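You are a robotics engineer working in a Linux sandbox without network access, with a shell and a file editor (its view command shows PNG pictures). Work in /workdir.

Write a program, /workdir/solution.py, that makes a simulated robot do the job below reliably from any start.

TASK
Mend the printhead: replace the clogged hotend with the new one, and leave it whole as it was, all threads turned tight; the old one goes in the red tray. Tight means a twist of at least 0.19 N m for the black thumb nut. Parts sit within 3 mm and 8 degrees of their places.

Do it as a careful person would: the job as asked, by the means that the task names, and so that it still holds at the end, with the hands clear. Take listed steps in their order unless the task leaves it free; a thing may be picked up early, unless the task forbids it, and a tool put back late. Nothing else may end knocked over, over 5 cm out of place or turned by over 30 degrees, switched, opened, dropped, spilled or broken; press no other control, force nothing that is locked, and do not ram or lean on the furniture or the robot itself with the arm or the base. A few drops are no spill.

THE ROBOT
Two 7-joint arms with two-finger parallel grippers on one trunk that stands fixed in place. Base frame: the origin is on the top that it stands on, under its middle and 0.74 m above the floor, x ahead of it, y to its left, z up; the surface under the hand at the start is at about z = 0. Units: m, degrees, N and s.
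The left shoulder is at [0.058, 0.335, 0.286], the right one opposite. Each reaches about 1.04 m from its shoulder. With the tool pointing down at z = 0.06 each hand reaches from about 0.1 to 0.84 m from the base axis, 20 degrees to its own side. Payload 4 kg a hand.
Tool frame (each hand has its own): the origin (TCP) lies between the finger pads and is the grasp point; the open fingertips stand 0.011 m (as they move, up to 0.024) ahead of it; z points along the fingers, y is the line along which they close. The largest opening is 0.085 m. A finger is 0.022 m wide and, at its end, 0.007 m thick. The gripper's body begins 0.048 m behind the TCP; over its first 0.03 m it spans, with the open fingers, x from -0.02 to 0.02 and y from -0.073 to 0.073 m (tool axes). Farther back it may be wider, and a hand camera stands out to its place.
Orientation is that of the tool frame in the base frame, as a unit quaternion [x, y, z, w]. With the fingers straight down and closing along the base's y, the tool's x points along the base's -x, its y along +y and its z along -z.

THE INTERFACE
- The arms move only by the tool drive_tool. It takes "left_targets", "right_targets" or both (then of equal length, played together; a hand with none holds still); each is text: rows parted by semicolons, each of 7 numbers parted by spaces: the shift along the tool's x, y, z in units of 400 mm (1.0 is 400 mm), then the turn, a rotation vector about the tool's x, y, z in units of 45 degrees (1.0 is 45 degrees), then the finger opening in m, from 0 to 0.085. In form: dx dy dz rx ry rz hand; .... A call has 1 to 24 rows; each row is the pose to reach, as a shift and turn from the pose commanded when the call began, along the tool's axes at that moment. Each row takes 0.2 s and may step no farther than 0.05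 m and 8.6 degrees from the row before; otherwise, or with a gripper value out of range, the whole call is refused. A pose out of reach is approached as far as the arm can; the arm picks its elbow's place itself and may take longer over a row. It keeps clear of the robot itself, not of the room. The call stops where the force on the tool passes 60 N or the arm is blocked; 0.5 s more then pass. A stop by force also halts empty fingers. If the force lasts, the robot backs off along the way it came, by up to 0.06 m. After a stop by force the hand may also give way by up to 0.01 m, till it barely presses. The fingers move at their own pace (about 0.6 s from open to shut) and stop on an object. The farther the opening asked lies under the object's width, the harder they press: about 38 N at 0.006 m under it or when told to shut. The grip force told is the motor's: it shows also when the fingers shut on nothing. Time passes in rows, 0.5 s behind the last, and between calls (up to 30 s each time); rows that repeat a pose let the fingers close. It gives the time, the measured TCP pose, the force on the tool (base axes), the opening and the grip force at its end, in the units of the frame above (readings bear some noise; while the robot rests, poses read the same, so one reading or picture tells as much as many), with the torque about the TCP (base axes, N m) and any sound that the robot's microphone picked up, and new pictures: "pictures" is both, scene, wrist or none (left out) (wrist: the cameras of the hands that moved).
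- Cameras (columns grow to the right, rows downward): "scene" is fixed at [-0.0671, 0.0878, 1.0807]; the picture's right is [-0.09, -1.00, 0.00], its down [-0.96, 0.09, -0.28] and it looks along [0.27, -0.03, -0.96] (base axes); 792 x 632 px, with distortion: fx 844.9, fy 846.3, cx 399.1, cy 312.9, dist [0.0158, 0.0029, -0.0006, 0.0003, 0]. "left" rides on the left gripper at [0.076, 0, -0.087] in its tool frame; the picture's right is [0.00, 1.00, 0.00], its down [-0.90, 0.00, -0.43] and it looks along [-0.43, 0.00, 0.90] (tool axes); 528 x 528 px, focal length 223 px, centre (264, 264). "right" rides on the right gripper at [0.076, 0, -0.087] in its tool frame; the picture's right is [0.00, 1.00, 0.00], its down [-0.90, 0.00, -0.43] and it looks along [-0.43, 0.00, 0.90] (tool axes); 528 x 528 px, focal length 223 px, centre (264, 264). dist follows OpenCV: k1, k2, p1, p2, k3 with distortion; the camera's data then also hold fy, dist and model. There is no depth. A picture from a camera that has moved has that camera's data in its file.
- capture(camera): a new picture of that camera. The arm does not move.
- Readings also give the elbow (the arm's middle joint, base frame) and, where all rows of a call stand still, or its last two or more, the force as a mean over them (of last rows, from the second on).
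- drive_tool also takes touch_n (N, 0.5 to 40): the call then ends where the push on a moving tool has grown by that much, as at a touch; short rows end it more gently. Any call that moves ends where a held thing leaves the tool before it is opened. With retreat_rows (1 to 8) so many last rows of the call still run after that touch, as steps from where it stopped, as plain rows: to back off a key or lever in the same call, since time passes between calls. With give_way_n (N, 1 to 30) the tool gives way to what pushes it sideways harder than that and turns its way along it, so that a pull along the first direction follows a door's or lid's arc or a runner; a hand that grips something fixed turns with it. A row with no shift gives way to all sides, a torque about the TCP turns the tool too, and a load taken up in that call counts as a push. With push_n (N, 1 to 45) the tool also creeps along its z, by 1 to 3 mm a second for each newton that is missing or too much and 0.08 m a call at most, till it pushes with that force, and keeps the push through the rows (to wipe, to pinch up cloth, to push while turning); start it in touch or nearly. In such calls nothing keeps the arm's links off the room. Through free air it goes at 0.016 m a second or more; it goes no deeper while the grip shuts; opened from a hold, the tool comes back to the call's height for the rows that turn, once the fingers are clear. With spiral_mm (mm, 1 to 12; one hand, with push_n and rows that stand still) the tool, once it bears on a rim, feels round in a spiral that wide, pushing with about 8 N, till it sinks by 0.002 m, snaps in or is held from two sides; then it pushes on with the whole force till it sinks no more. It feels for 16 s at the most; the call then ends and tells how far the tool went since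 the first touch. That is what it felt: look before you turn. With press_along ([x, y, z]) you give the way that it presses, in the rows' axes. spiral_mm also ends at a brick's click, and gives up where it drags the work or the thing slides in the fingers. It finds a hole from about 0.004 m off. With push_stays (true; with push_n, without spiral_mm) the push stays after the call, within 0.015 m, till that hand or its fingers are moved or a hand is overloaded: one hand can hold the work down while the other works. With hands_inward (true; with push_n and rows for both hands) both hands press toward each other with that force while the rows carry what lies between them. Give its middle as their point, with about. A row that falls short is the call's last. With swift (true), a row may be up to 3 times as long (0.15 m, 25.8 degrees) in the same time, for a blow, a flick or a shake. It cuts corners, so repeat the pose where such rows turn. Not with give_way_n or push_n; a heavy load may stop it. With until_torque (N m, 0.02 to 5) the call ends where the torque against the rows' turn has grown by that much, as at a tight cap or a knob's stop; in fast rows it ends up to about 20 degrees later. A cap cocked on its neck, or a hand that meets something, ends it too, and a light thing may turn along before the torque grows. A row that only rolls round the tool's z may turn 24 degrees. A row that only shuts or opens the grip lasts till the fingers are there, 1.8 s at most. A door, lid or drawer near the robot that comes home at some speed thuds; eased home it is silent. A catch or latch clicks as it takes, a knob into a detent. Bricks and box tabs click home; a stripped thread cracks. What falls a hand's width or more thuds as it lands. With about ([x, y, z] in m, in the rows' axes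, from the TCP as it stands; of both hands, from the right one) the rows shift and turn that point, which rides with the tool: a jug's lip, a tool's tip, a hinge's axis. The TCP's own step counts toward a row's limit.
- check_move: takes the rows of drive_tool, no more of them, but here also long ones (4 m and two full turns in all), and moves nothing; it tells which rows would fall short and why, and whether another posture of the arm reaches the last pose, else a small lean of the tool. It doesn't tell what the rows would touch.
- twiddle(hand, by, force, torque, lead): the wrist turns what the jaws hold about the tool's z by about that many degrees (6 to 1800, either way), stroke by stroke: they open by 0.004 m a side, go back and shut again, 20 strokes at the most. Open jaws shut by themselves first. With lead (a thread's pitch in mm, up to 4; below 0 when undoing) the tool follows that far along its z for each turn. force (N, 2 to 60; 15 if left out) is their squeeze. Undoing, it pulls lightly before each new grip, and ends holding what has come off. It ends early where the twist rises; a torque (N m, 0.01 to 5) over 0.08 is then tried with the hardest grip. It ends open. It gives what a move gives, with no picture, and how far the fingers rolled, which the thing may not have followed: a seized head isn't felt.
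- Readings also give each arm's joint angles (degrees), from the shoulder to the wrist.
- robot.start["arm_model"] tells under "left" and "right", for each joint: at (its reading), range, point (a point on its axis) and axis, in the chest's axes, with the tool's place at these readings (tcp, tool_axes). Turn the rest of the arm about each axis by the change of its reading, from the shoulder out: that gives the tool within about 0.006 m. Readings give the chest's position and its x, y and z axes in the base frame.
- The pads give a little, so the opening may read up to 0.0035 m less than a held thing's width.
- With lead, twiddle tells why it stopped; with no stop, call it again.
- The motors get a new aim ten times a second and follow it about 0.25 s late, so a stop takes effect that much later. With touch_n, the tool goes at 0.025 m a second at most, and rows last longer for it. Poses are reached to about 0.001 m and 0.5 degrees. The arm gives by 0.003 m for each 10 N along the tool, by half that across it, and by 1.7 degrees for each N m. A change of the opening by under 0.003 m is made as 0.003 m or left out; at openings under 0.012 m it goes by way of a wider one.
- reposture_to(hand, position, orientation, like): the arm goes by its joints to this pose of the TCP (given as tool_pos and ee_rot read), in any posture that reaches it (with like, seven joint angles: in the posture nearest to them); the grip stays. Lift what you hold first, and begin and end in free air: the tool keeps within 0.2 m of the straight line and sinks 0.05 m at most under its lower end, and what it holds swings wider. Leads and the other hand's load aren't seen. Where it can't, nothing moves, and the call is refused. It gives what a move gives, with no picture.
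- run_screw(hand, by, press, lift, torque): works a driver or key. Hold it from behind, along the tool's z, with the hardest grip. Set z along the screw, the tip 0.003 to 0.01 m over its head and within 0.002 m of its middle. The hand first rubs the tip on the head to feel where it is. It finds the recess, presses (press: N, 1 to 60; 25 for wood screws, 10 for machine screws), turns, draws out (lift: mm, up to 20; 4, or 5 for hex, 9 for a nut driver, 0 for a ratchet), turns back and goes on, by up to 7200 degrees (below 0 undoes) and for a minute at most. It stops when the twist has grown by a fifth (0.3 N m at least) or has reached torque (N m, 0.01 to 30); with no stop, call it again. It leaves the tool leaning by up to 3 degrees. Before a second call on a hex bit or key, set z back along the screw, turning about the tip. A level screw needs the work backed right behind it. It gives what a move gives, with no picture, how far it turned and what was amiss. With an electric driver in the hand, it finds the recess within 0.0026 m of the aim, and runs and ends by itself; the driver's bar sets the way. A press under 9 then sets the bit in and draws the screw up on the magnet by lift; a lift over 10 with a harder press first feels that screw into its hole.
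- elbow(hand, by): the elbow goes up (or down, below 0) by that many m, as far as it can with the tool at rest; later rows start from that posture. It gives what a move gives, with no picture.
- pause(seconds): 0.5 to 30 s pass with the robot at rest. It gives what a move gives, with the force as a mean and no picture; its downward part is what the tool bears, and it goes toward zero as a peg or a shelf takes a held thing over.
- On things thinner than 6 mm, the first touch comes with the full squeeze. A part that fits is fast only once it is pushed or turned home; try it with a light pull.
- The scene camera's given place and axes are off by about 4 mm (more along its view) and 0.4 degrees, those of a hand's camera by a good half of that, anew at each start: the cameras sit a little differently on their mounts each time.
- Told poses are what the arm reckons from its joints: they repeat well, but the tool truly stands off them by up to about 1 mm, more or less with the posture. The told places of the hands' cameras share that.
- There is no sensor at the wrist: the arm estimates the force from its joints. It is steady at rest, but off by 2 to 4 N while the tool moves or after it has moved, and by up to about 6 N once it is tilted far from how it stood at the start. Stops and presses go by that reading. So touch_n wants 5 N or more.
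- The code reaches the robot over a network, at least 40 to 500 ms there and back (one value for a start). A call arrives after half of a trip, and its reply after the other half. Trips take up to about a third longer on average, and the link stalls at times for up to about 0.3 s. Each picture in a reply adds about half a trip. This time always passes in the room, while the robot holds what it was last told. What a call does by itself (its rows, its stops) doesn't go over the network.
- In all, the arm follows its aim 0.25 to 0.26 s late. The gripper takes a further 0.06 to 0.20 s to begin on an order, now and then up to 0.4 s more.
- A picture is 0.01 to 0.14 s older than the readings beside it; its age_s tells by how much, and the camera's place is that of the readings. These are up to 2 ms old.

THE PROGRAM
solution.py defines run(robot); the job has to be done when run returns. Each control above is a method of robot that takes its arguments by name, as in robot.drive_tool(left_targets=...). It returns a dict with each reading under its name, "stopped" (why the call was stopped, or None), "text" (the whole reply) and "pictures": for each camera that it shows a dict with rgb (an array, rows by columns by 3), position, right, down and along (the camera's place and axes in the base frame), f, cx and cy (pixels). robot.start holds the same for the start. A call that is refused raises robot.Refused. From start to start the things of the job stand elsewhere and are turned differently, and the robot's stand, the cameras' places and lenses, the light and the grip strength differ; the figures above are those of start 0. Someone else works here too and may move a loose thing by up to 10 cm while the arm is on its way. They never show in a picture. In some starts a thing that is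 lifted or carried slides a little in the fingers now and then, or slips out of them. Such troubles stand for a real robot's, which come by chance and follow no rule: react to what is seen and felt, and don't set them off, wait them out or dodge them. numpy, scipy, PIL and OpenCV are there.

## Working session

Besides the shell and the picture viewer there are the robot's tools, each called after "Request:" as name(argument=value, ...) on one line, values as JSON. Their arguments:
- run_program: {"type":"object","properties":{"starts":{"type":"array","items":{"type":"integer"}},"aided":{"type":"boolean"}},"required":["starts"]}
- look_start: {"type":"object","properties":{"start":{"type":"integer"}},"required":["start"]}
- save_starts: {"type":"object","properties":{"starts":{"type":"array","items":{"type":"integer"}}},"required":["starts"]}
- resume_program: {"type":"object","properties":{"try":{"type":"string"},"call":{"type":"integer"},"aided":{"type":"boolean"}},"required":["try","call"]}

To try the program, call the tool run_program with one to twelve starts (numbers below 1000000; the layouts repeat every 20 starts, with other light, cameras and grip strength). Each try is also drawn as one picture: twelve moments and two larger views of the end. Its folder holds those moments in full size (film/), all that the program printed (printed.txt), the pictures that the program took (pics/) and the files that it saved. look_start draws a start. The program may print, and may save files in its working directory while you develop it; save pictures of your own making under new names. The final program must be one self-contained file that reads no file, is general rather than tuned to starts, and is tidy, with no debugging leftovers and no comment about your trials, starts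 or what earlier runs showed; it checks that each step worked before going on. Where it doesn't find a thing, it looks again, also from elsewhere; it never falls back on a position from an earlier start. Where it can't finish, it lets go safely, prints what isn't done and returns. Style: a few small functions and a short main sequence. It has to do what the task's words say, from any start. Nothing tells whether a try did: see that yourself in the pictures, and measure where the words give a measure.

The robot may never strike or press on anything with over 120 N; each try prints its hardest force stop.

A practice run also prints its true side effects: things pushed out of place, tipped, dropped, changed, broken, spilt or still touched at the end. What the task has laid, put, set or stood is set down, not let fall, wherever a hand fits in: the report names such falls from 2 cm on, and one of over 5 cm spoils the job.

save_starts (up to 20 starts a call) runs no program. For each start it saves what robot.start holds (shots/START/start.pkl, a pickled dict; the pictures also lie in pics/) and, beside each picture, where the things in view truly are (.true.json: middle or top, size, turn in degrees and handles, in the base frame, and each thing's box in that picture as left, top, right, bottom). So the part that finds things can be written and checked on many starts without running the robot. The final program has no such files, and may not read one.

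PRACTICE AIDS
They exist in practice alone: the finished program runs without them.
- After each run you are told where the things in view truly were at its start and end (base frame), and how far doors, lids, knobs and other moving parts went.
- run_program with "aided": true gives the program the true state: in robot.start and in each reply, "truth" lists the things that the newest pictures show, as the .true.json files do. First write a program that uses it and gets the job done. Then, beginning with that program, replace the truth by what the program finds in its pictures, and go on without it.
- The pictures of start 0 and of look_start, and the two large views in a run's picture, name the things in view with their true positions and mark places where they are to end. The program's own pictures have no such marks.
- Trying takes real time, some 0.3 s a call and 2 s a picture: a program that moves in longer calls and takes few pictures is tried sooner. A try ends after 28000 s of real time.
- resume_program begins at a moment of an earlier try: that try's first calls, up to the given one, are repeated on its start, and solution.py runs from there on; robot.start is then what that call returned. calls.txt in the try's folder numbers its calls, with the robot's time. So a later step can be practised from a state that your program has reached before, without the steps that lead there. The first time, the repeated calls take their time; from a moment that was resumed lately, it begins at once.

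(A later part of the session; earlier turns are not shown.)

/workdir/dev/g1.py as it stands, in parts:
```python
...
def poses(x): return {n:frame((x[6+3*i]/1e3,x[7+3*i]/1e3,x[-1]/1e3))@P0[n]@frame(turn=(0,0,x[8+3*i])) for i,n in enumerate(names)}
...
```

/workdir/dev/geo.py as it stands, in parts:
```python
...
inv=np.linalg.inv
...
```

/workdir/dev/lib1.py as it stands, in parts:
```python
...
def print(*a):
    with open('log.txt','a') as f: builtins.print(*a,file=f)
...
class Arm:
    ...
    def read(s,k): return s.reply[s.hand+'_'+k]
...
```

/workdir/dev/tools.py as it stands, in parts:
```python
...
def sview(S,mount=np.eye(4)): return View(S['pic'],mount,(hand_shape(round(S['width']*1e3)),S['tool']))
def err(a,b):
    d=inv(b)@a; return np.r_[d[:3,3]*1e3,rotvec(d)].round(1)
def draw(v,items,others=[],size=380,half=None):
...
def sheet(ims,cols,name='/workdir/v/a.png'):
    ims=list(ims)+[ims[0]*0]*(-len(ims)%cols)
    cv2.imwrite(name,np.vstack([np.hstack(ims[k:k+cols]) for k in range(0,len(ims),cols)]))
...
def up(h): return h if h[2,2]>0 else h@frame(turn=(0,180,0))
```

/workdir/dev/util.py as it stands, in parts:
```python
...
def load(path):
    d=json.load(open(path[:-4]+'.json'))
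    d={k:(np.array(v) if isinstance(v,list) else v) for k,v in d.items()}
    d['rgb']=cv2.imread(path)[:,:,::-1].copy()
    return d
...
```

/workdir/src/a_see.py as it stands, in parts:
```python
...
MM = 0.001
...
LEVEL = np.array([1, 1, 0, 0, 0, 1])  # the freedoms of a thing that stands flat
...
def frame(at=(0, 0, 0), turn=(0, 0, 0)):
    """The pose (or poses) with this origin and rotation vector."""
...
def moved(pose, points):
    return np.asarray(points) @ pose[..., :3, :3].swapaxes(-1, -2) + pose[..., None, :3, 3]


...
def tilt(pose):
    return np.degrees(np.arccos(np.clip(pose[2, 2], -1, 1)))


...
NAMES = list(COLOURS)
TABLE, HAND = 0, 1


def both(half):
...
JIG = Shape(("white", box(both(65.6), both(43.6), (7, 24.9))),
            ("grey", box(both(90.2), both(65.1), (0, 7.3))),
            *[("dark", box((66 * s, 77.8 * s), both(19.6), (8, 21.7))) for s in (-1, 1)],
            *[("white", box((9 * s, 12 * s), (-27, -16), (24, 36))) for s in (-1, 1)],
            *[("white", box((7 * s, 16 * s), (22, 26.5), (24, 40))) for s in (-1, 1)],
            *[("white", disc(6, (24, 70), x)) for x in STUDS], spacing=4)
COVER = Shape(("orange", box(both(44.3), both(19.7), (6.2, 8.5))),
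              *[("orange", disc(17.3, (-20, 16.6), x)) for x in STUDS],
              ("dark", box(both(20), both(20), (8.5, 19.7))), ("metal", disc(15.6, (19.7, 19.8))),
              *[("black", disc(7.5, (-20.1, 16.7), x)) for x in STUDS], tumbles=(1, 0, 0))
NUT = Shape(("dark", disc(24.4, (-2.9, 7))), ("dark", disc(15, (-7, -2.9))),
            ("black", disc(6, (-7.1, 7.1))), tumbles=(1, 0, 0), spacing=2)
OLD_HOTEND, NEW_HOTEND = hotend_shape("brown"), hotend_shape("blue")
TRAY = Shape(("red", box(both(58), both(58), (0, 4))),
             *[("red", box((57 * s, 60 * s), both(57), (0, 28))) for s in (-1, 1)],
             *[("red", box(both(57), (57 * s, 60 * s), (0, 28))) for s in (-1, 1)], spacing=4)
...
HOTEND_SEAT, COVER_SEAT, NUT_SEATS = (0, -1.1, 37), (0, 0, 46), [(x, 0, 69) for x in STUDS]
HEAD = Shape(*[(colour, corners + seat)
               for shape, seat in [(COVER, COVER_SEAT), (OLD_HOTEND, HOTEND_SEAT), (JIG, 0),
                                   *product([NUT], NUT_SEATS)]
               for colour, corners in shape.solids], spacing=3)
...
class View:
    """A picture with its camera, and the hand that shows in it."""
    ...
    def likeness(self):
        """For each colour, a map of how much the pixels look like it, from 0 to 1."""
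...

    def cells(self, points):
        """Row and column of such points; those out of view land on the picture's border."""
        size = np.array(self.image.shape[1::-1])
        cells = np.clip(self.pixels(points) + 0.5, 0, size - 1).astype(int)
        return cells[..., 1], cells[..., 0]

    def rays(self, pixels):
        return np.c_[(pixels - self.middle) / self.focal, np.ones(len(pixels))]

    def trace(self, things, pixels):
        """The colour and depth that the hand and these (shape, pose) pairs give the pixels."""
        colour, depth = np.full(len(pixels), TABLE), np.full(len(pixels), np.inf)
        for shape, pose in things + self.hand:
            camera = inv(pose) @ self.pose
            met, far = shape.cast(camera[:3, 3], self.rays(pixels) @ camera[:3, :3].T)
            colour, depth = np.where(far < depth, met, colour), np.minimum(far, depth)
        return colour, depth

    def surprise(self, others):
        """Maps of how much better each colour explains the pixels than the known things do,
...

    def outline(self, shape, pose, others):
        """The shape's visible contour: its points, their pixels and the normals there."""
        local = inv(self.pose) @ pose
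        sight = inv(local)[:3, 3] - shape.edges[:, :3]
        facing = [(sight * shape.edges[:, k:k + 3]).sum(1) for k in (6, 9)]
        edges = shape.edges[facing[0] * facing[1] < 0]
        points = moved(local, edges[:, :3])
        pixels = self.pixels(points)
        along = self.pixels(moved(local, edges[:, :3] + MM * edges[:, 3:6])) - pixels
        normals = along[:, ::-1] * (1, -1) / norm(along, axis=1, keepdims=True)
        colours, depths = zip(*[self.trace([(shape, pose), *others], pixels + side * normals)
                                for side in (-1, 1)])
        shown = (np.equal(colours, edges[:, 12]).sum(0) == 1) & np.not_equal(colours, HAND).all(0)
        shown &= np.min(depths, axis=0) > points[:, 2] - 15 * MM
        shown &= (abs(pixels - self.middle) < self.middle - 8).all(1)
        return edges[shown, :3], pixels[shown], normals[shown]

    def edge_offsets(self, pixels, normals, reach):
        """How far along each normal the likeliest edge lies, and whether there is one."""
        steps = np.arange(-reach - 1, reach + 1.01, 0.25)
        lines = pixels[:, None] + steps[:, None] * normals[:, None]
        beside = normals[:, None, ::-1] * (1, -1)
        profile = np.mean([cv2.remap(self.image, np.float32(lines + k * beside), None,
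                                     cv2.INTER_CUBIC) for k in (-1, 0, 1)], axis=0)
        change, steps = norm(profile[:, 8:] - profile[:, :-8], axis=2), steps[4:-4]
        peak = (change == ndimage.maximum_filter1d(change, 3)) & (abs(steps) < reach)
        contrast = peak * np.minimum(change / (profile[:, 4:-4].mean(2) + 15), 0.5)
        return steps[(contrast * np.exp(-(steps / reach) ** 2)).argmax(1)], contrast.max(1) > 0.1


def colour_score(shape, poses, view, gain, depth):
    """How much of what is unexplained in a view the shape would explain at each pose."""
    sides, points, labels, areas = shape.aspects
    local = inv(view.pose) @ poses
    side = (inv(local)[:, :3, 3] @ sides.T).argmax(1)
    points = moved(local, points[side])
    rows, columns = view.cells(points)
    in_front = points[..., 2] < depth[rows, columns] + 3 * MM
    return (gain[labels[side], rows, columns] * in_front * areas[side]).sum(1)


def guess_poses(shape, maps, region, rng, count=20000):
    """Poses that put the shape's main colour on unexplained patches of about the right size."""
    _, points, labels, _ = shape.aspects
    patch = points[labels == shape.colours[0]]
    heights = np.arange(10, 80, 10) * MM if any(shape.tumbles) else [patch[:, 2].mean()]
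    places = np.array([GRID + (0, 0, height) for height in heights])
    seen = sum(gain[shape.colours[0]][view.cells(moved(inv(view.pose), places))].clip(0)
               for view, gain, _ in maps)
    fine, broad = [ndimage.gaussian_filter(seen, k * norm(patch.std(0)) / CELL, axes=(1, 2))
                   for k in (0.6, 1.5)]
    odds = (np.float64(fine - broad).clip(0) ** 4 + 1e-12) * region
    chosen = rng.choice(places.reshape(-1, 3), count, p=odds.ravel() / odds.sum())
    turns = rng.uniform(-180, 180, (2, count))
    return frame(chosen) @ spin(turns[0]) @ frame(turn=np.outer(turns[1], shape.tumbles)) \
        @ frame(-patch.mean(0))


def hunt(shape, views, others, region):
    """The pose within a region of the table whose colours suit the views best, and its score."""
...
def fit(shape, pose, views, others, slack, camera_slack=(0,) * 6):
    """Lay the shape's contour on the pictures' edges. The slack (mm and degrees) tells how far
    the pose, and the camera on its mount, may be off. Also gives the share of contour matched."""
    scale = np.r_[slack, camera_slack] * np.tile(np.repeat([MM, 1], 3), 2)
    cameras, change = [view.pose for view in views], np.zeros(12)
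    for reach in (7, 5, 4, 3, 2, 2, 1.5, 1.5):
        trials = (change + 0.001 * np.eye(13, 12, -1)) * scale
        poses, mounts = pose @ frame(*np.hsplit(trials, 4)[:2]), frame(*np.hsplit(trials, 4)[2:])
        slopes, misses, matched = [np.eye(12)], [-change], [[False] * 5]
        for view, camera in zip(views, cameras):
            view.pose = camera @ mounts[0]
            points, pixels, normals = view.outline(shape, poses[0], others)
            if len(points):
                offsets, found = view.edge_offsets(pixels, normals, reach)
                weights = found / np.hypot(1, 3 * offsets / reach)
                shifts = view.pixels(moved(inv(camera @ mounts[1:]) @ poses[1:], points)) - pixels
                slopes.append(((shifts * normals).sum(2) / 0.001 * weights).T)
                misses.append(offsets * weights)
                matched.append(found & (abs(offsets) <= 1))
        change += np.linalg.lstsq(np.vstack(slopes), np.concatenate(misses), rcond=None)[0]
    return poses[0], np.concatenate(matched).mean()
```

View /workdir/v/a.png

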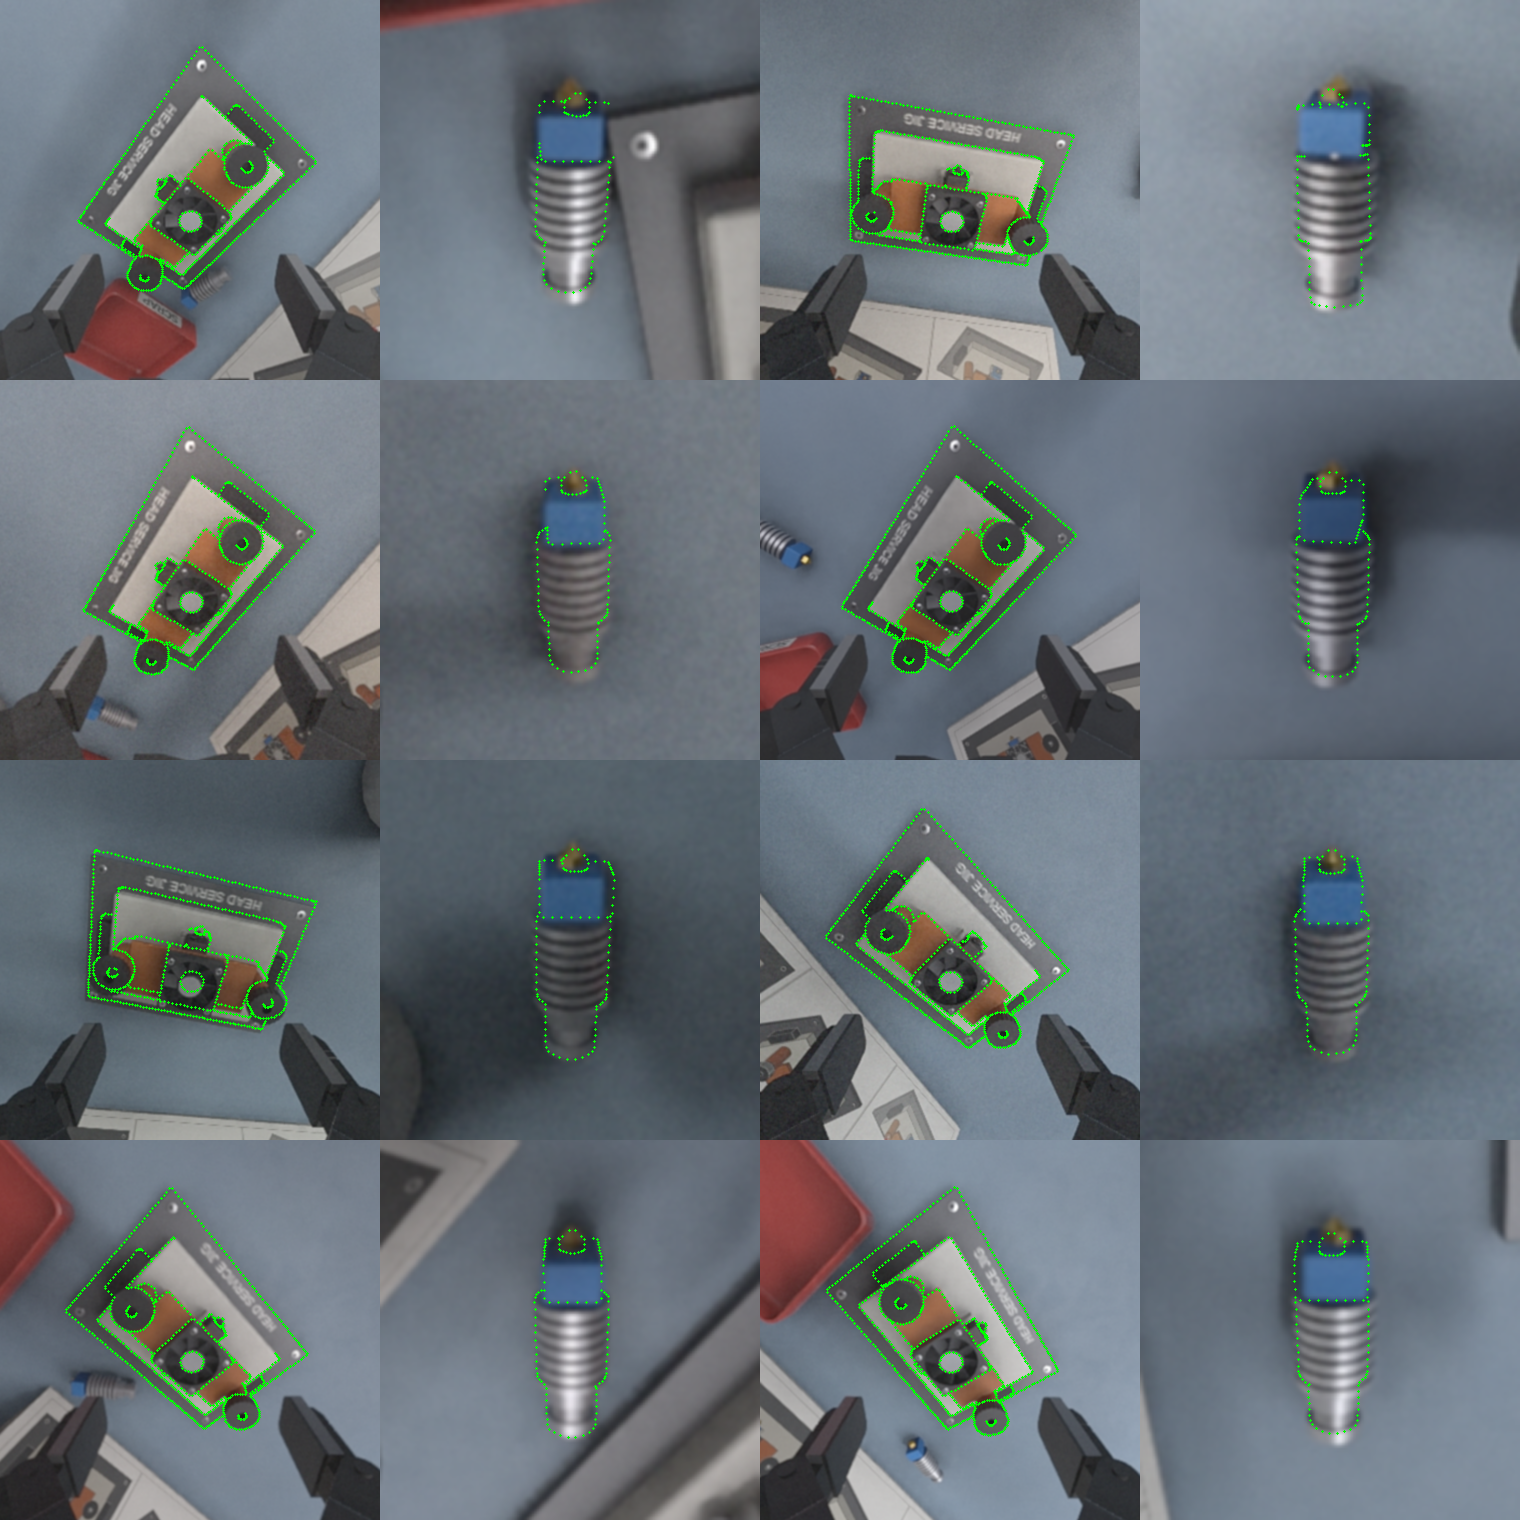

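```bash
cd /workdir && python3 - <<'E'
s=open('src/a_see.py').read()
a=s.index("    def outline("); b=s.index("def colour_score(")
s=s[:a]+'''    def outline(self, shape, pose, others):
        """The shape's visible contour: points, pixels, normals and the colours on both sides."""
        local = inv(self.pose) @ pose
        sight = inv(local)[:3, 3] - shape.edges[:, :3]
        facing = [(sight * shape.edges[:, k:k + 3]).sum(1) for k in (6, 9)]
        edges = shape.edges[facing[0] * facing[1] < 0]
        points = moved(local, edges[:, :3])
        pixels = self.pixels(points)
        along = self.pixels(moved(local, edges[:, :3] + MM * edges[:, 3:6])) - pixels
        normals = along[:, ::-1] * (1, -1) / norm(along, axis=1, keepdims=True)
        colours, depths = map(np.array, zip(*[
            self.trace([(shape, pose), *others], pixels + side * normals) for side in (-1, 1)]))
        shown = ((colours == edges[:, 12]).sum(0) == 1) & (colours != HAND).all(0)
        shown &= depths.min(0) > points[:, 2] - 15 * MM
        shown &= (abs(pixels - self.middle) < self.middle - 8).all(1)
        return edges[shown, :3], pixels[shown], normals[shown], colours[:, shown]

    def edge_offsets(self, pixels, normals, colours, reach):
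        """How far along each normal the likeliest edge lies, and how sure that is, from 0 to 1."""
        steps = np.arange(-reach - 2, reach + 2.01, 0.25)
        lines = pixels[:, None] + steps[:, None] * normals[:, None]
        beside = normals[:, None, ::-1] * (1, -1)
        profile = np.mean([cv2.remap(self.image, np.float32(lines + k * beside), None,
                                     cv2.INTER_CUBIC) for k in (-1, 0, 1)], axis=0)
        change = norm((profile[:, 12:-4] - profile[:, 4:-12]) @ VIVID, axis=2)
        before, after = self.likeness[(colours[..., None], *self.cells(lines))]
        agrees = ((after - before)[:, 16:] - (after - before)[:, :-16]).clip(-0.1, 0.9) + 0.1
        steps = steps[8:-8]
        peak = (change == ndimage.maximum_filter1d(change, 3)) & (abs(steps) < reach)
        sure = peak * np.sqrt(agrees) * np.minimum(3 * change / (profile[:, 8:-8].mean(2) + 15), 1)
        best = (sure * np.exp(-(steps / reach) ** 2)).argmax(1)
        return steps[best], sure[np.arange(len(best)), best]


'''+s[b:]
s=s.replace('''    def cells(self, points):
        """Row and column of such points; those out of view land on the picture's border."""
        size = np.array(self.image.shape[1::-1])
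        cells = np.clip(self.pixels(points) + 0.5, 0, size - 1).astype(int)
''','''    def cells(self, pixels):
        """Row and column of the pixels; those out of view land on the picture's border."""
        cells = np.clip(pixels + 0.5, 0, np.array(self.image.shape[1::-1]) - 1).astype(int)
''')
s=s.replace("view.cells(points)","view.cells(view.pixels(points))")
s=s.replace("""    seen = sum(gain[shape.colours[0]][view.cells(moved(inv(view.pose), places))].clip(0)
               for view, gain, _ in maps)""","""    seen = sum(view.sample(gain[shape.colours[0]], places).clip(0) for view, gain, _ in maps)""")
s=s.replace('''    def rays(self, pixels):
        return np.c_[(pixels - self.middle) / self.focal, np.ones(len(pixels))]
''','''    def sample(self, image, places):
        """What a map laid over the picture holds at these places of the room."""
        return image[self.cells(self.pixels(moved(inv(self.pose), places)))]
''')
s=s.replace("""        for shape, pose in things + self.hand:
""","""        rays = np.c_[(pixels - self.middle) / self.focal, np.ones(len(pixels))]
        for shape, pose in things + self.hand:
""").replace("self.rays(pixels) @","rays @")
s=s.replace("""TABLE, HAND = 0, 1
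""","""TABLE, HAND = 0, 1
VIVID = 2.5 * np.eye(3) - 0.5  # stresses a change of hue over one of brightness
""")
s=s.replace("""            points, pixels, normals = view.outline(shape, poses[0], others)
            if len(points):
                offsets, found = view.edge_offsets(pixels, normals, reach)
                weights = found / np.hypot""","""            points, pixels, normals, colours = view.outline(shape, poses[0], others)
            if len(points):
                offsets, sure = view.edge_offsets(pixels, normals, colours, reach)
                weights = sure / np.hypot""")
s=s.replace("matched.append(found & (abs(offsets) <= 1))","matched.append((sure > 0.2) * np.exp(-0.5 * offsets ** 2))")
s=s.replace("for reach in (7, 5, 4, 3, 2, 2, 1.5, 1.5):","for reach in (10, 8, 6, 5, 4, 3, 3, 2, 2, 2):")
open('src/a_see.py','w').write(s)
E
cat > dev/t2.py <<'E'
from tools import *
ims=[];M={}
for s in [1,6,15,17,19,4,9,13]:
    S=pickle.load(open(f'/workdir/runs/007_start{s}/shots.pkl','rb')); T={t['name']:frame(t['centre'],(0,0,t['yaw'])) for x in S[5::-1] for t in x['truth'] if 'centre' in t}
    V=[sview(x) for x in S]; t=time.time(); N=20000
    p,sc=hunt(HEAD,V[1:4],[],1)
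    told=V[1].pose
    q,m=fit(HEAD,p,V[1:4],[],5*LEVEL,(3,3,3,.3,.3,.3)); mount=inv(told)@V[1].pose; M[s]=mount,q
    print(s,'%.2f'%sc,err(p,T['fan cover'])[[0,1,5]],err(q,T['fan cover'])[[0,1,5]],'m %.2f'%m,err(mount,np.eye(4)))
    V=[sview(x,mount) for x in S]
    oth=[(HEAD,q),(TRAY,T['red tray']@frame((0,0,-.014)))]
    for vs in (V[1:5],V[5:6]):
        for r in (0,45,90):
            h4,m=fit(NEW_HOTEND,T['new hotend']@frame((.002,-.003,0),(0,r,0)),vs,oth,(3,3,3,8,20,8))
            print('    hot',len(vs),r,'%.2f'%m,err(up(h4),T['new hotend']))
    h4,m=fit(NEW_HOTEND,T['new hotend']@frame((.002,-.003,0)),vs,oth,5*LEVEL); print('    lvl %.2f'%m,err(h4,T['new hotend']))
    ims+=[draw(V[5],[(NEW_HOTEND,h4)],oth)]
sheet(ims,4); pickle.dump(M,open('m7.pkl','wb'))
E
cd dev && python3 t2.py
```

```text
1 1.08 [-0.7  0.6  0.8] [ 0.5  1.4 -0.1] m 0.87 [ 0.2  1.9 -1.2 -0.  -0.  -0. ]
    hot 4 0 0.78 [ 0.8 -0.7  0.8 -0.3 -1.9 -0.3]
    hot 4 45 0.70 [ 0.7 -0.8  1.1 -0.8 46.  -0.7]
    hot 4 90 0.69 [ 0.6 -0.7  1.1 -0.1 74.1 -1. ]
    hot 1 0 0.78 [ 0.9 -1.1  1.4 -0.9 -0.8 -0.3]
    hot 1 45 0.67 [ 0.9 -1.2  1.4 -0.9 21.4 -0.6]
    hot 1 90 0.63 [ 0.8 -1.5  2.2 -1.3 89.7 -1.9]
    lvl 0.77 [ 0.8 -0.4  0.   0.   0.  -0.3]
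6 1.08 [-2.5  0.3 -1.6] [-1.5  0.9  0. ] m 0.87 [-1.8  1.   3.1  0.  -0.1  0. ]
    hot 4 0 0.62 [ 2.7 -1.  -1.   0.3  2.7  1.4]
    hot 4 45 0.61 [ 2.6 -1.  -0.9  0.3  4.7  1.5]
    hot 4 90 0.57 [ 2.8 -0.9 -1.1 -0.8 83.5  0.4]
    hot 1 0 0.77 [ 1.8 -1.  -0.5  0.7  0.1  0.9]
    hot 1 45 0.76 [ 1.8 -1.1 -0.5  0.6  0.6  0.9]
    hot 1 90 0.71 [ 1.4 -1.6  0.6 -0.8 78.1 -0.1]
    lvl 0.76 [ 1.7 -1.3  0.   0.   0.   0.9]
15 1.03 [ 1.2 -0.9 -0.2] [ 0.5  0.3 -0.1] m 0.86 [-0.5  2.  -4.3  0.2  0.1  0. ]
    hot 4 0 0.69 [ 0.5  0.   1.   0.5 -0.8  0.3]
    hot 4 45 0.62 [ 0.3 -0.1  1.2  0.3 70.6  0. ]
    hot 4 90 0.59 [ 0.3 -0.   1.2  0.2 78.9  0. ]
    hot 1 0 0.78 [ 0.7  0.6  0.2  0.7 -1.3  0.3]
    hot 1 45 0.78 [ 0.7  0.6  0.2  0.7 -1.2  0.3]
    hot 1 90 0.64 [  0.7  -0.1   1.4  -0.2 -76.8   1. ]
    lvl 0.77 [0.6 0.5 0.  0.  0.  0.4]
17 1.06 [ 0.5  0.8 -1.4] [ 0.5  0.8 -0.3] m 0.89 [-1.1  1.8 -2.3  0.  -0.2 -0. ]
    hot 4 0 0.81 [ 0.5 -0.9  0.4 -0.2  1.1 -0.3]
    hot 4 45 0.65 [ 0.6 -1.1  0.8 -0.4 58.1 -0.6]
    hot 4 90 0.68 [  0.6  -0.9   0.4  -0.6 -72.9   0.4]
    hot 1 0 0.82 [ 0.2 -0.8  0.1  0.4  1.5 -0.5]
    hot 1 45 0.82 [ 0.2 -0.9  0.2  0.3  1.8 -0.5]
    hot 1 90 0.61 [ 0.2 -1.3  1.  -0.5 76.8 -1. ]
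    lvl 0.81 [ 0.3 -0.8  0.   0.   0.  -0.4]
19 1.14 [  2.3  -1.8 178.7] [  1.9  -0.9 179.8] m 0.87 [-3.1 -0.3  2.4 -0.1 -0.2 -0. ]
    hot 4 0 0.78 [-0.2  2.4  0.7 -0.  -0.1  0.4]
    hot 4 45 0.78 [-0.2  2.4  0.7 -0.   0.   0.5]
    hot 4 90 0.52 [ -0.4   2.8  -0.3  -0.3 -74.2   1. ]
    hot 1 0 0.79 [-0.3  2.1  1.7  0.1  1.2  0.2]
    hot 1 45 0.80 [-0.3  2.1  1.7  0.   1.4  0.1]
    hot 1 90 0.60 [ -0.3   1.7   2.4  -0.6 -75.9   1. ]
    lvl 0.79 [-0.4  2.8  0.   0.   0.   0.2]
4 0.97 [ 0.7 -2.5 -2.7] [-1.   0.9 -0. ] m 0.89 [ 0.2  2.3  4.   0.1 -0.  -0.1]
    hot 4 0 0.79 [-2.1  0.3  0.5  0.  -2.2  0.5]
    hot 4 45 0.69 [-2.2  0.2  0.6 -0.4 66.6  0.1]
    hot 4 90 0.67 [ -2.1   0.2   0.7  -0.1 -86.9   1.6]
    hot 1 0 0.84 [-2.2  0.8 -0.7  0.7 -1.1  0.3]
    hot 1 45 0.83 [-2.2  0.7 -0.4  0.4  0.2  0.4]
    hot 1 90 0.64 [ -2.1   0.3   0.3  -0.1 -82.8   1.1]
    lvl 0.83 [-2.2  0.5  0.   0.   0.   0.3]
9 1.07 [ 1.  -3.8 -2. ] [ 0.4 -2.   0.1] m 0.86 [-2.6  0.5  1.6  0.4 -0.   0.1]
    hot 4 0 0.74 [-1.6  0.7  0.9  0.1 -0.1  0.4]
    hot 4 45 0.74 [-1.6  0.7  0.9  0.1  0.3  0.3]
    hot 4 90 0.65 [-1.7  0.6  1.2 -0.3 81.6  0.1]
    hot 1 0 0.83 [-1.6  0.2  1.9 -0.4  0.3  0.3]
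    hot 1 45 0.85 [-1.6  0.2  1.9 -0.3  0.6  0.3]
    hot 1 90 0.58 [-1.6 -0.2  2.1 -0.4 88.3  0.3]
    lvl 0.83 [-1.7  1.1  0.   0.   0.   0.4]
13 1.13 [ 0.8  0.4 -1.1] [ 0.6  0.8 -0.4] m 0.88 [-1.3 -0.3  0.4  0.   0.1  0.1]
    hot 4 0 0.77 [ 1.8 -0.6  0.9 -0.7 -1.4 -0.3]
    hot 4 45 0.65 [ 1.8 -0.6  1.  -0.8 27.5 -0.4]
    hot 4 90 0.66 [ 1.7 -0.5  0.9 -0.7 75.5 -1.5]
    hot 1 0 0.79 [ 1.2 -0.3  1.3 -0.8 -0.1 -0.3]
    hot 1 45 0.80 [ 1.2 -0.2  1.1 -0.8  0.5 -0.3]
    hot 1 90 0.58 [ 1.2 -1.1  2.8 -1.9 89.1 -2.2]
    lvl 0.79 [ 1.1  0.4  0.   0.   0.  -0.3]
```

View /workdir/v/a.png

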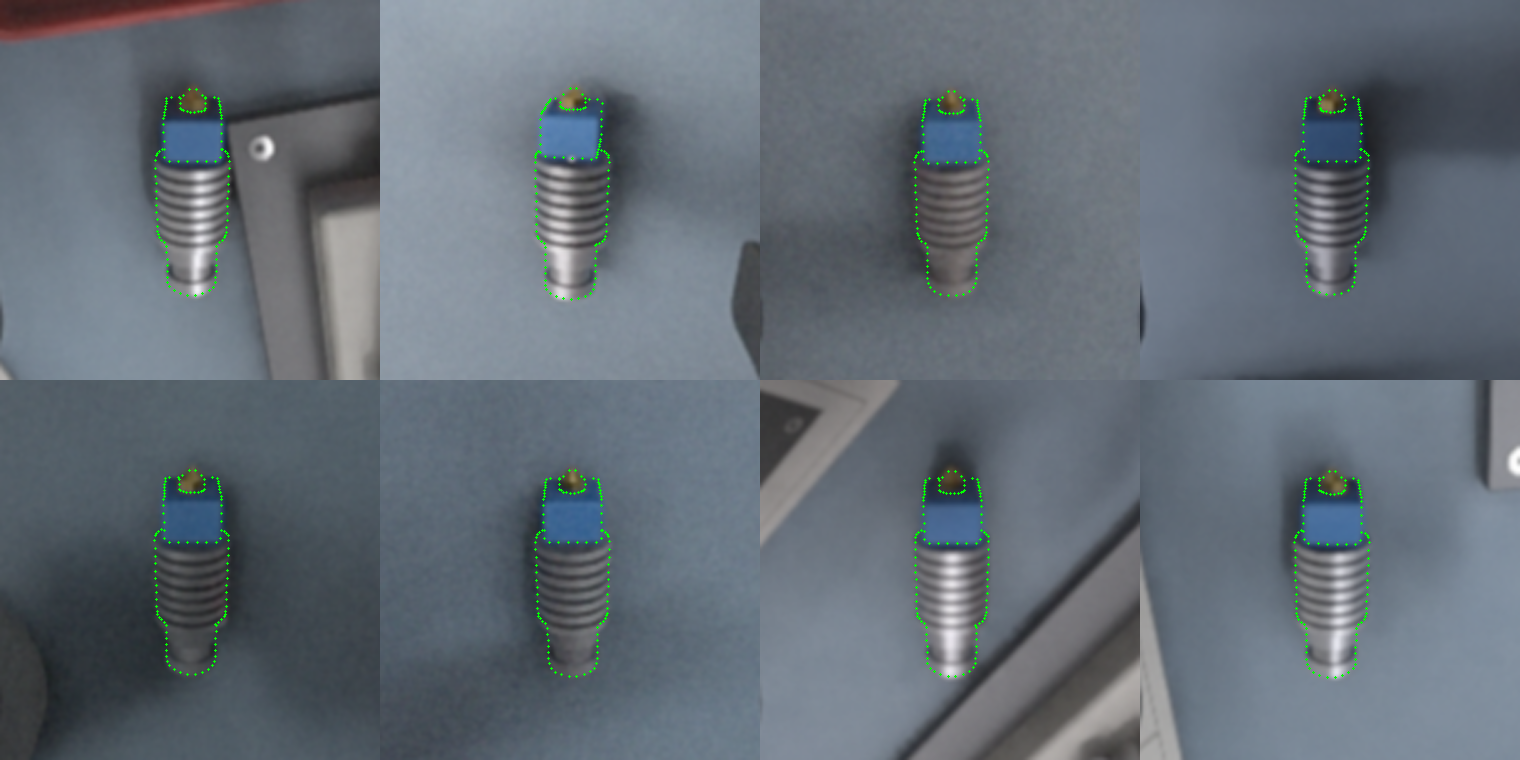

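```bash
cd /workdir && cat > dev/t4.py <<'E'
from tools import *
ims=[]
S=pickle.load(open(f'/workdir/runs/008_start0/shots.pkl','rb'))
V=[sview(x) for x in S]; told=V[0].pose
q,m=fit(JIG,frame((.23,.2,0),(0,0,-90)),V[:4],[],5*LEVEL,(3,3,3,.3,.3,.3)); mount=inv(told)@V[0].pose; print(m,q[:3,3]*1e3,err(mount,np.eye(4)))
V=[sview(x,mount) for x in S]
def seat(s): return q@frame(np.multiply(s,MM))
oth=[(JIG,q),(NEW_HOTEND,seat(HOTEND_SEAT)),(TRAY,frame((.24,-.15,0)))]
h,m=fit(NEW_HOTEND,seat(HOTEND_SEAT),V[:4],oth[:1],(3,3,3,8,20,8)); print('seated',m,err(h,q))
def multi(sh,p,vs,oth):
    R=[fit(sh,p@frame(turn=np.multiply(sh.tumbles,a)),vs,oth,(4,4,4,15,15,15)) for a in range(0,360,45)]
    print('   ',[(round(tilt(r[0])),round(float(r[1]),2)) for r in R]); return max(R,key=lambda r:r[1])
t=time.time()
c,sc=hunt(COVER,V[4:7],oth,1); print('cover',sc,c[:3,3]*1e3,tilt(c)); c,m=multi(COVER,c,V[4:7],oth); print(m,c[:3,3]*1e3,tilt(c),time.time()-t)
ims+=[draw(v,[(COVER,c)],oth) for v in V[4:7]]
oth.append((COVER,c))
for k in range(3):
    n,sc=hunt(NUT,V[4:8],oth,1); print('nut',sc,n[:3,3]*1e3,tilt(n)); n,m=multi(NUT,n,V[4:8],oth); print(m,n[:3,3]*1e3,tilt(n))
    ims+=[draw(V[7],[(NUT,n)],oth)]; oth.append((NUT,n))
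for k in range(8,18):
    T=S[k]['tool']; t=[t for t in S[k]['truth'] if 'nut' in t['name'] and t['centre'][2]>.05][0]
    H=frame((0,0,.015),(0,180,0))
    n,m=fit(NUT,T@H,V[k:k+1],oth,(.5,.5,3,0,0,0)); n2,m2=fit(NUT,T@H,V[k:k+1],oth,(3,.5,3,0,8,0)); j,mj=fit(JIG,q,V[k:k+1],oth[1:]+[(NUT,n)],3*LEVEL); j2,mj2=fit(JIG,q,V[k:k+1],oth[1:]+[(NUT,n)],(3,3,1,0,0,2))
    print(k,'%.2f %.2f'%(m,m2),err(n,T@H),err(n2,T@H),'true',err(frame(t['centre']),T@H)[:3],t['tilt'],'jig %.2f %.2f'%(mj,mj2),err(j,q)[[0,1,5]],err(j2,q)[:3])
    if k in (8,17): ims.append(draw(V[k],[(NUT,n)],oth))
M=pickle.load(open('m7.pkl','rb'))
for s,(mount,q) in M.items():
    S=pickle.load(open(f'/workdir/runs/007_start{s}/shots.pkl','rb'))[6]
    if S['width']<0.019: continue
    v=sview(S,mount); t=[t for t in S['truth'] if 'new' in t['name']][0]
    P=frame(t['centre'],(0,0,t['yaw']))
    n,m=fit(NEW_HOTEND,P,[v],[(HEAD,q)],(3,3,3,8,5,2)); print(s,'%.2f'%m,err(n,P),t['tilt'],err(n,S['tool'])[:3]); ims.append(draw(v,[(NEW_HOTEND,n)],[(HEAD,q)]))
w=View(S['pic'],mount); 
im=np.uint8(np.clip(v.image[:,:,::-1]*1.6,0,255)); g,d=v.surprise([]); im[(g[0]==0)&ndimage.binary_dilation(g[0]!=0)]=(0,255,0); ims.append(cv2.resize(im,(380,380)))
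v=V[0];im=np.uint8(np.clip(v.image[:,:,::-1]*1.6,0,255)); g,d=v.surprise([]); im[(g[0]==0)&ndimage.binary_dilation(g[0]!=0)]=(0,255,0); ims.append(cv2.resize(im,(380,380)))
sheet(ims,4)
E
cd dev && python3 t4.py
```

```text
0.883214820190574 [229.35 199.24   0.  ] [-0.4 -1.5  2.1 -0.   0.   0. ]
seated 0.7389837536388745 [-0.2 -1.4 37.2  1.2  0.4 -0.2]
cover 0.5218144356357327 [363.98 -81.7   15.72] 58.27489167875354
    [(62, 0.73), (45, 0.29), (37, 0.22), (73, 0.21), (118, 0.39), (166, 0.26), (132, 0.29), (98, 0.24)]
0.7320153812832199 [364.64 -80.96  16.92] 62.14561995873894 3.355353832244873
nut 0.4137435606570936 [172.44 -33.08   3.53] 5.842265144928876
    [(3, 0.57), (1, 0.57), (102, 0.49), (121, 0.56), (175, 0.6), (179, 0.58), (76, 0.56), (55, 0.59)]
0.5954099326414648 [173.04 -32.86   7.19] 175.32347160451152
nut 0.26795102000441723 [426.46  57.65  30.22] 124.08405943831019
    [(117, 0.19), (173, 0.23), (156, 0.18), (99, 0.26), (90, 0.27), (16, 0.17), (33, 0.21), (80, 0.24)]
0.26572622242820004 [426.15  55.9   32.8 ] 89.67185631960177
nut 0.2243709098059677 [163.58  40.83   2.68] 25.98002947974191
    [(2, 0.89), (2, 0.89), (45, 0.67), (130, 0.66), (166, 0.89), (166, 0.9), (133, 0.66), (50, 0.66)]
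0.8968513309618379 [158.81  39.58  11.28] 166.08867855224275
8 0.80 0.83 [-0.2 -0.2 -3.9 -0.   0.  -0. ] [-1.1 -0.2 -2.8  0.   1.5  0. ] true [-0.5  0.4 -3.4] 0 jig 0.83 0.84 [-0.3 -0.  -0.1] [-0.2 -0.1  0.3]
9 0.82 0.83 [-0.4 -0.3 -4.1  0.   0.   0. ] [-1.2 -0.3 -3.2 -0.   0.7  0. ] true [-0.1  0.3 -3. ] 0 jig 0.83 0.83 [-0.3 -0.3 -0. ] [-0.2 -0.3  0.1]
10 0.83 0.84 [-0.4 -0.5 -3.6 -0.  -0.   0. ] [-1.3 -0.5 -2.4 -0.   1.1  0. ] true [-1.3 -0.1 -1.7] 1 jig 0.85 0.85 [-0.1 -0.   0. ] [-0.1 -0.1  0. ]
11 0.81 0.82 [-0.2 -0.3 -3.5  0.  -0.   0. ] [-0.8 -0.3 -2.7 -0.   1.1 -0. ] true [-0.2 -0.  -2. ] 0 jig 0.83 0.84 [-0.2 -0.1  0. ] [-0.2 -0.1  0. ]
12 0.75 0.79 [-0.5 -0.8 -4.8  0.  -0.  -0. ] [-1.4 -0.8 -3.5 -0.   0.2 -0. ] true [-0.9 -0.2 -3. ] 1 jig 0.84 0.84 [ 0.  -0.1 -0. ] [-0.  -0.1 -0.2]
13 0.81 0.83 [-0.4 -0.4 -3.7 -0.   0.  -0. ] [-1.3 -0.4 -2.6  0.   0.9 -0. ] true [-0.8 -0.2 -1.7] 0 jig 0.84 0.84 [-0.1 -0.3  0. ] [-0.  -0.4  0.1]
14 0.82 0.86 [-0.  -0.2 -1.9 -0.  -0.   0. ] [-0.2 -0.2 -1.6 -0.   0.7  0. ] true [ 0.8  0.1 -1.2] 0 jig 0.84 0.84 [-0.1 -0.2  0. ] [-0.1 -0.2  0. ]
15 0.82 0.82 [ 0.  -0.3 -3.   0.  -0.   0. ] [-0.3 -0.3 -2.7  0.   1.3  0. ] true [-0.  -0.2 -2. ] 0 jig 0.83 0.83 [-0.  -0.2 -0.1] [-0.  -0.2 -0. ]
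16 0.75 0.75 [-0.2 -0.4 -3.1 -0.  -0.   0. ] [-0.7 -0.4 -2.5 -0.   0.9  0. ] true [-0.4 -0.1 -1.9] 0 jig 0.83 0.83 [-0.1 -0.2 -0.1] [-0.1 -0.2  0. ]
17 0.84 0.84 [-0.1 -0.2 -2.9  0.  -0.  -0. ] [-0.4 -0.2 -2.5 -0.   1.2 -0. ] true [ 0.4  0.1 -2.5] 4 jig 0.81 0.82 [-0.2 -0.2 -0.1] [-0.2 -0.2  0. ]
1 0.85 [ 1.  -0.4  1.2 -0.5  0.4 -0.8] 0 [ 0.4 -0.5 19. ]
6 0.75 [-1.9  0.8  0.4  5.5 11.9 -0.5] 12 [ 1.5  1.2 19.1]
15 0.81 [ 0.5 -0.7  1.7 -0.4 -1.6 -0.4] 2 [ 1.  -0.8 13.6]
17 0.84 [ 0.4  0.3  1.9  0.1 -0.  -0.3] 1 [-0.  -0.1 13.1]
4 0.80 [-1.6  0.1  1.3 -0.5 -1.6  0.1] 1 [ 0.   0.8 14.4]
13 0.80 [-0.7 -0.3  1.9 -0.2 -0.4 -0.4] 0 [-1.1 -0.2 13.6]
```

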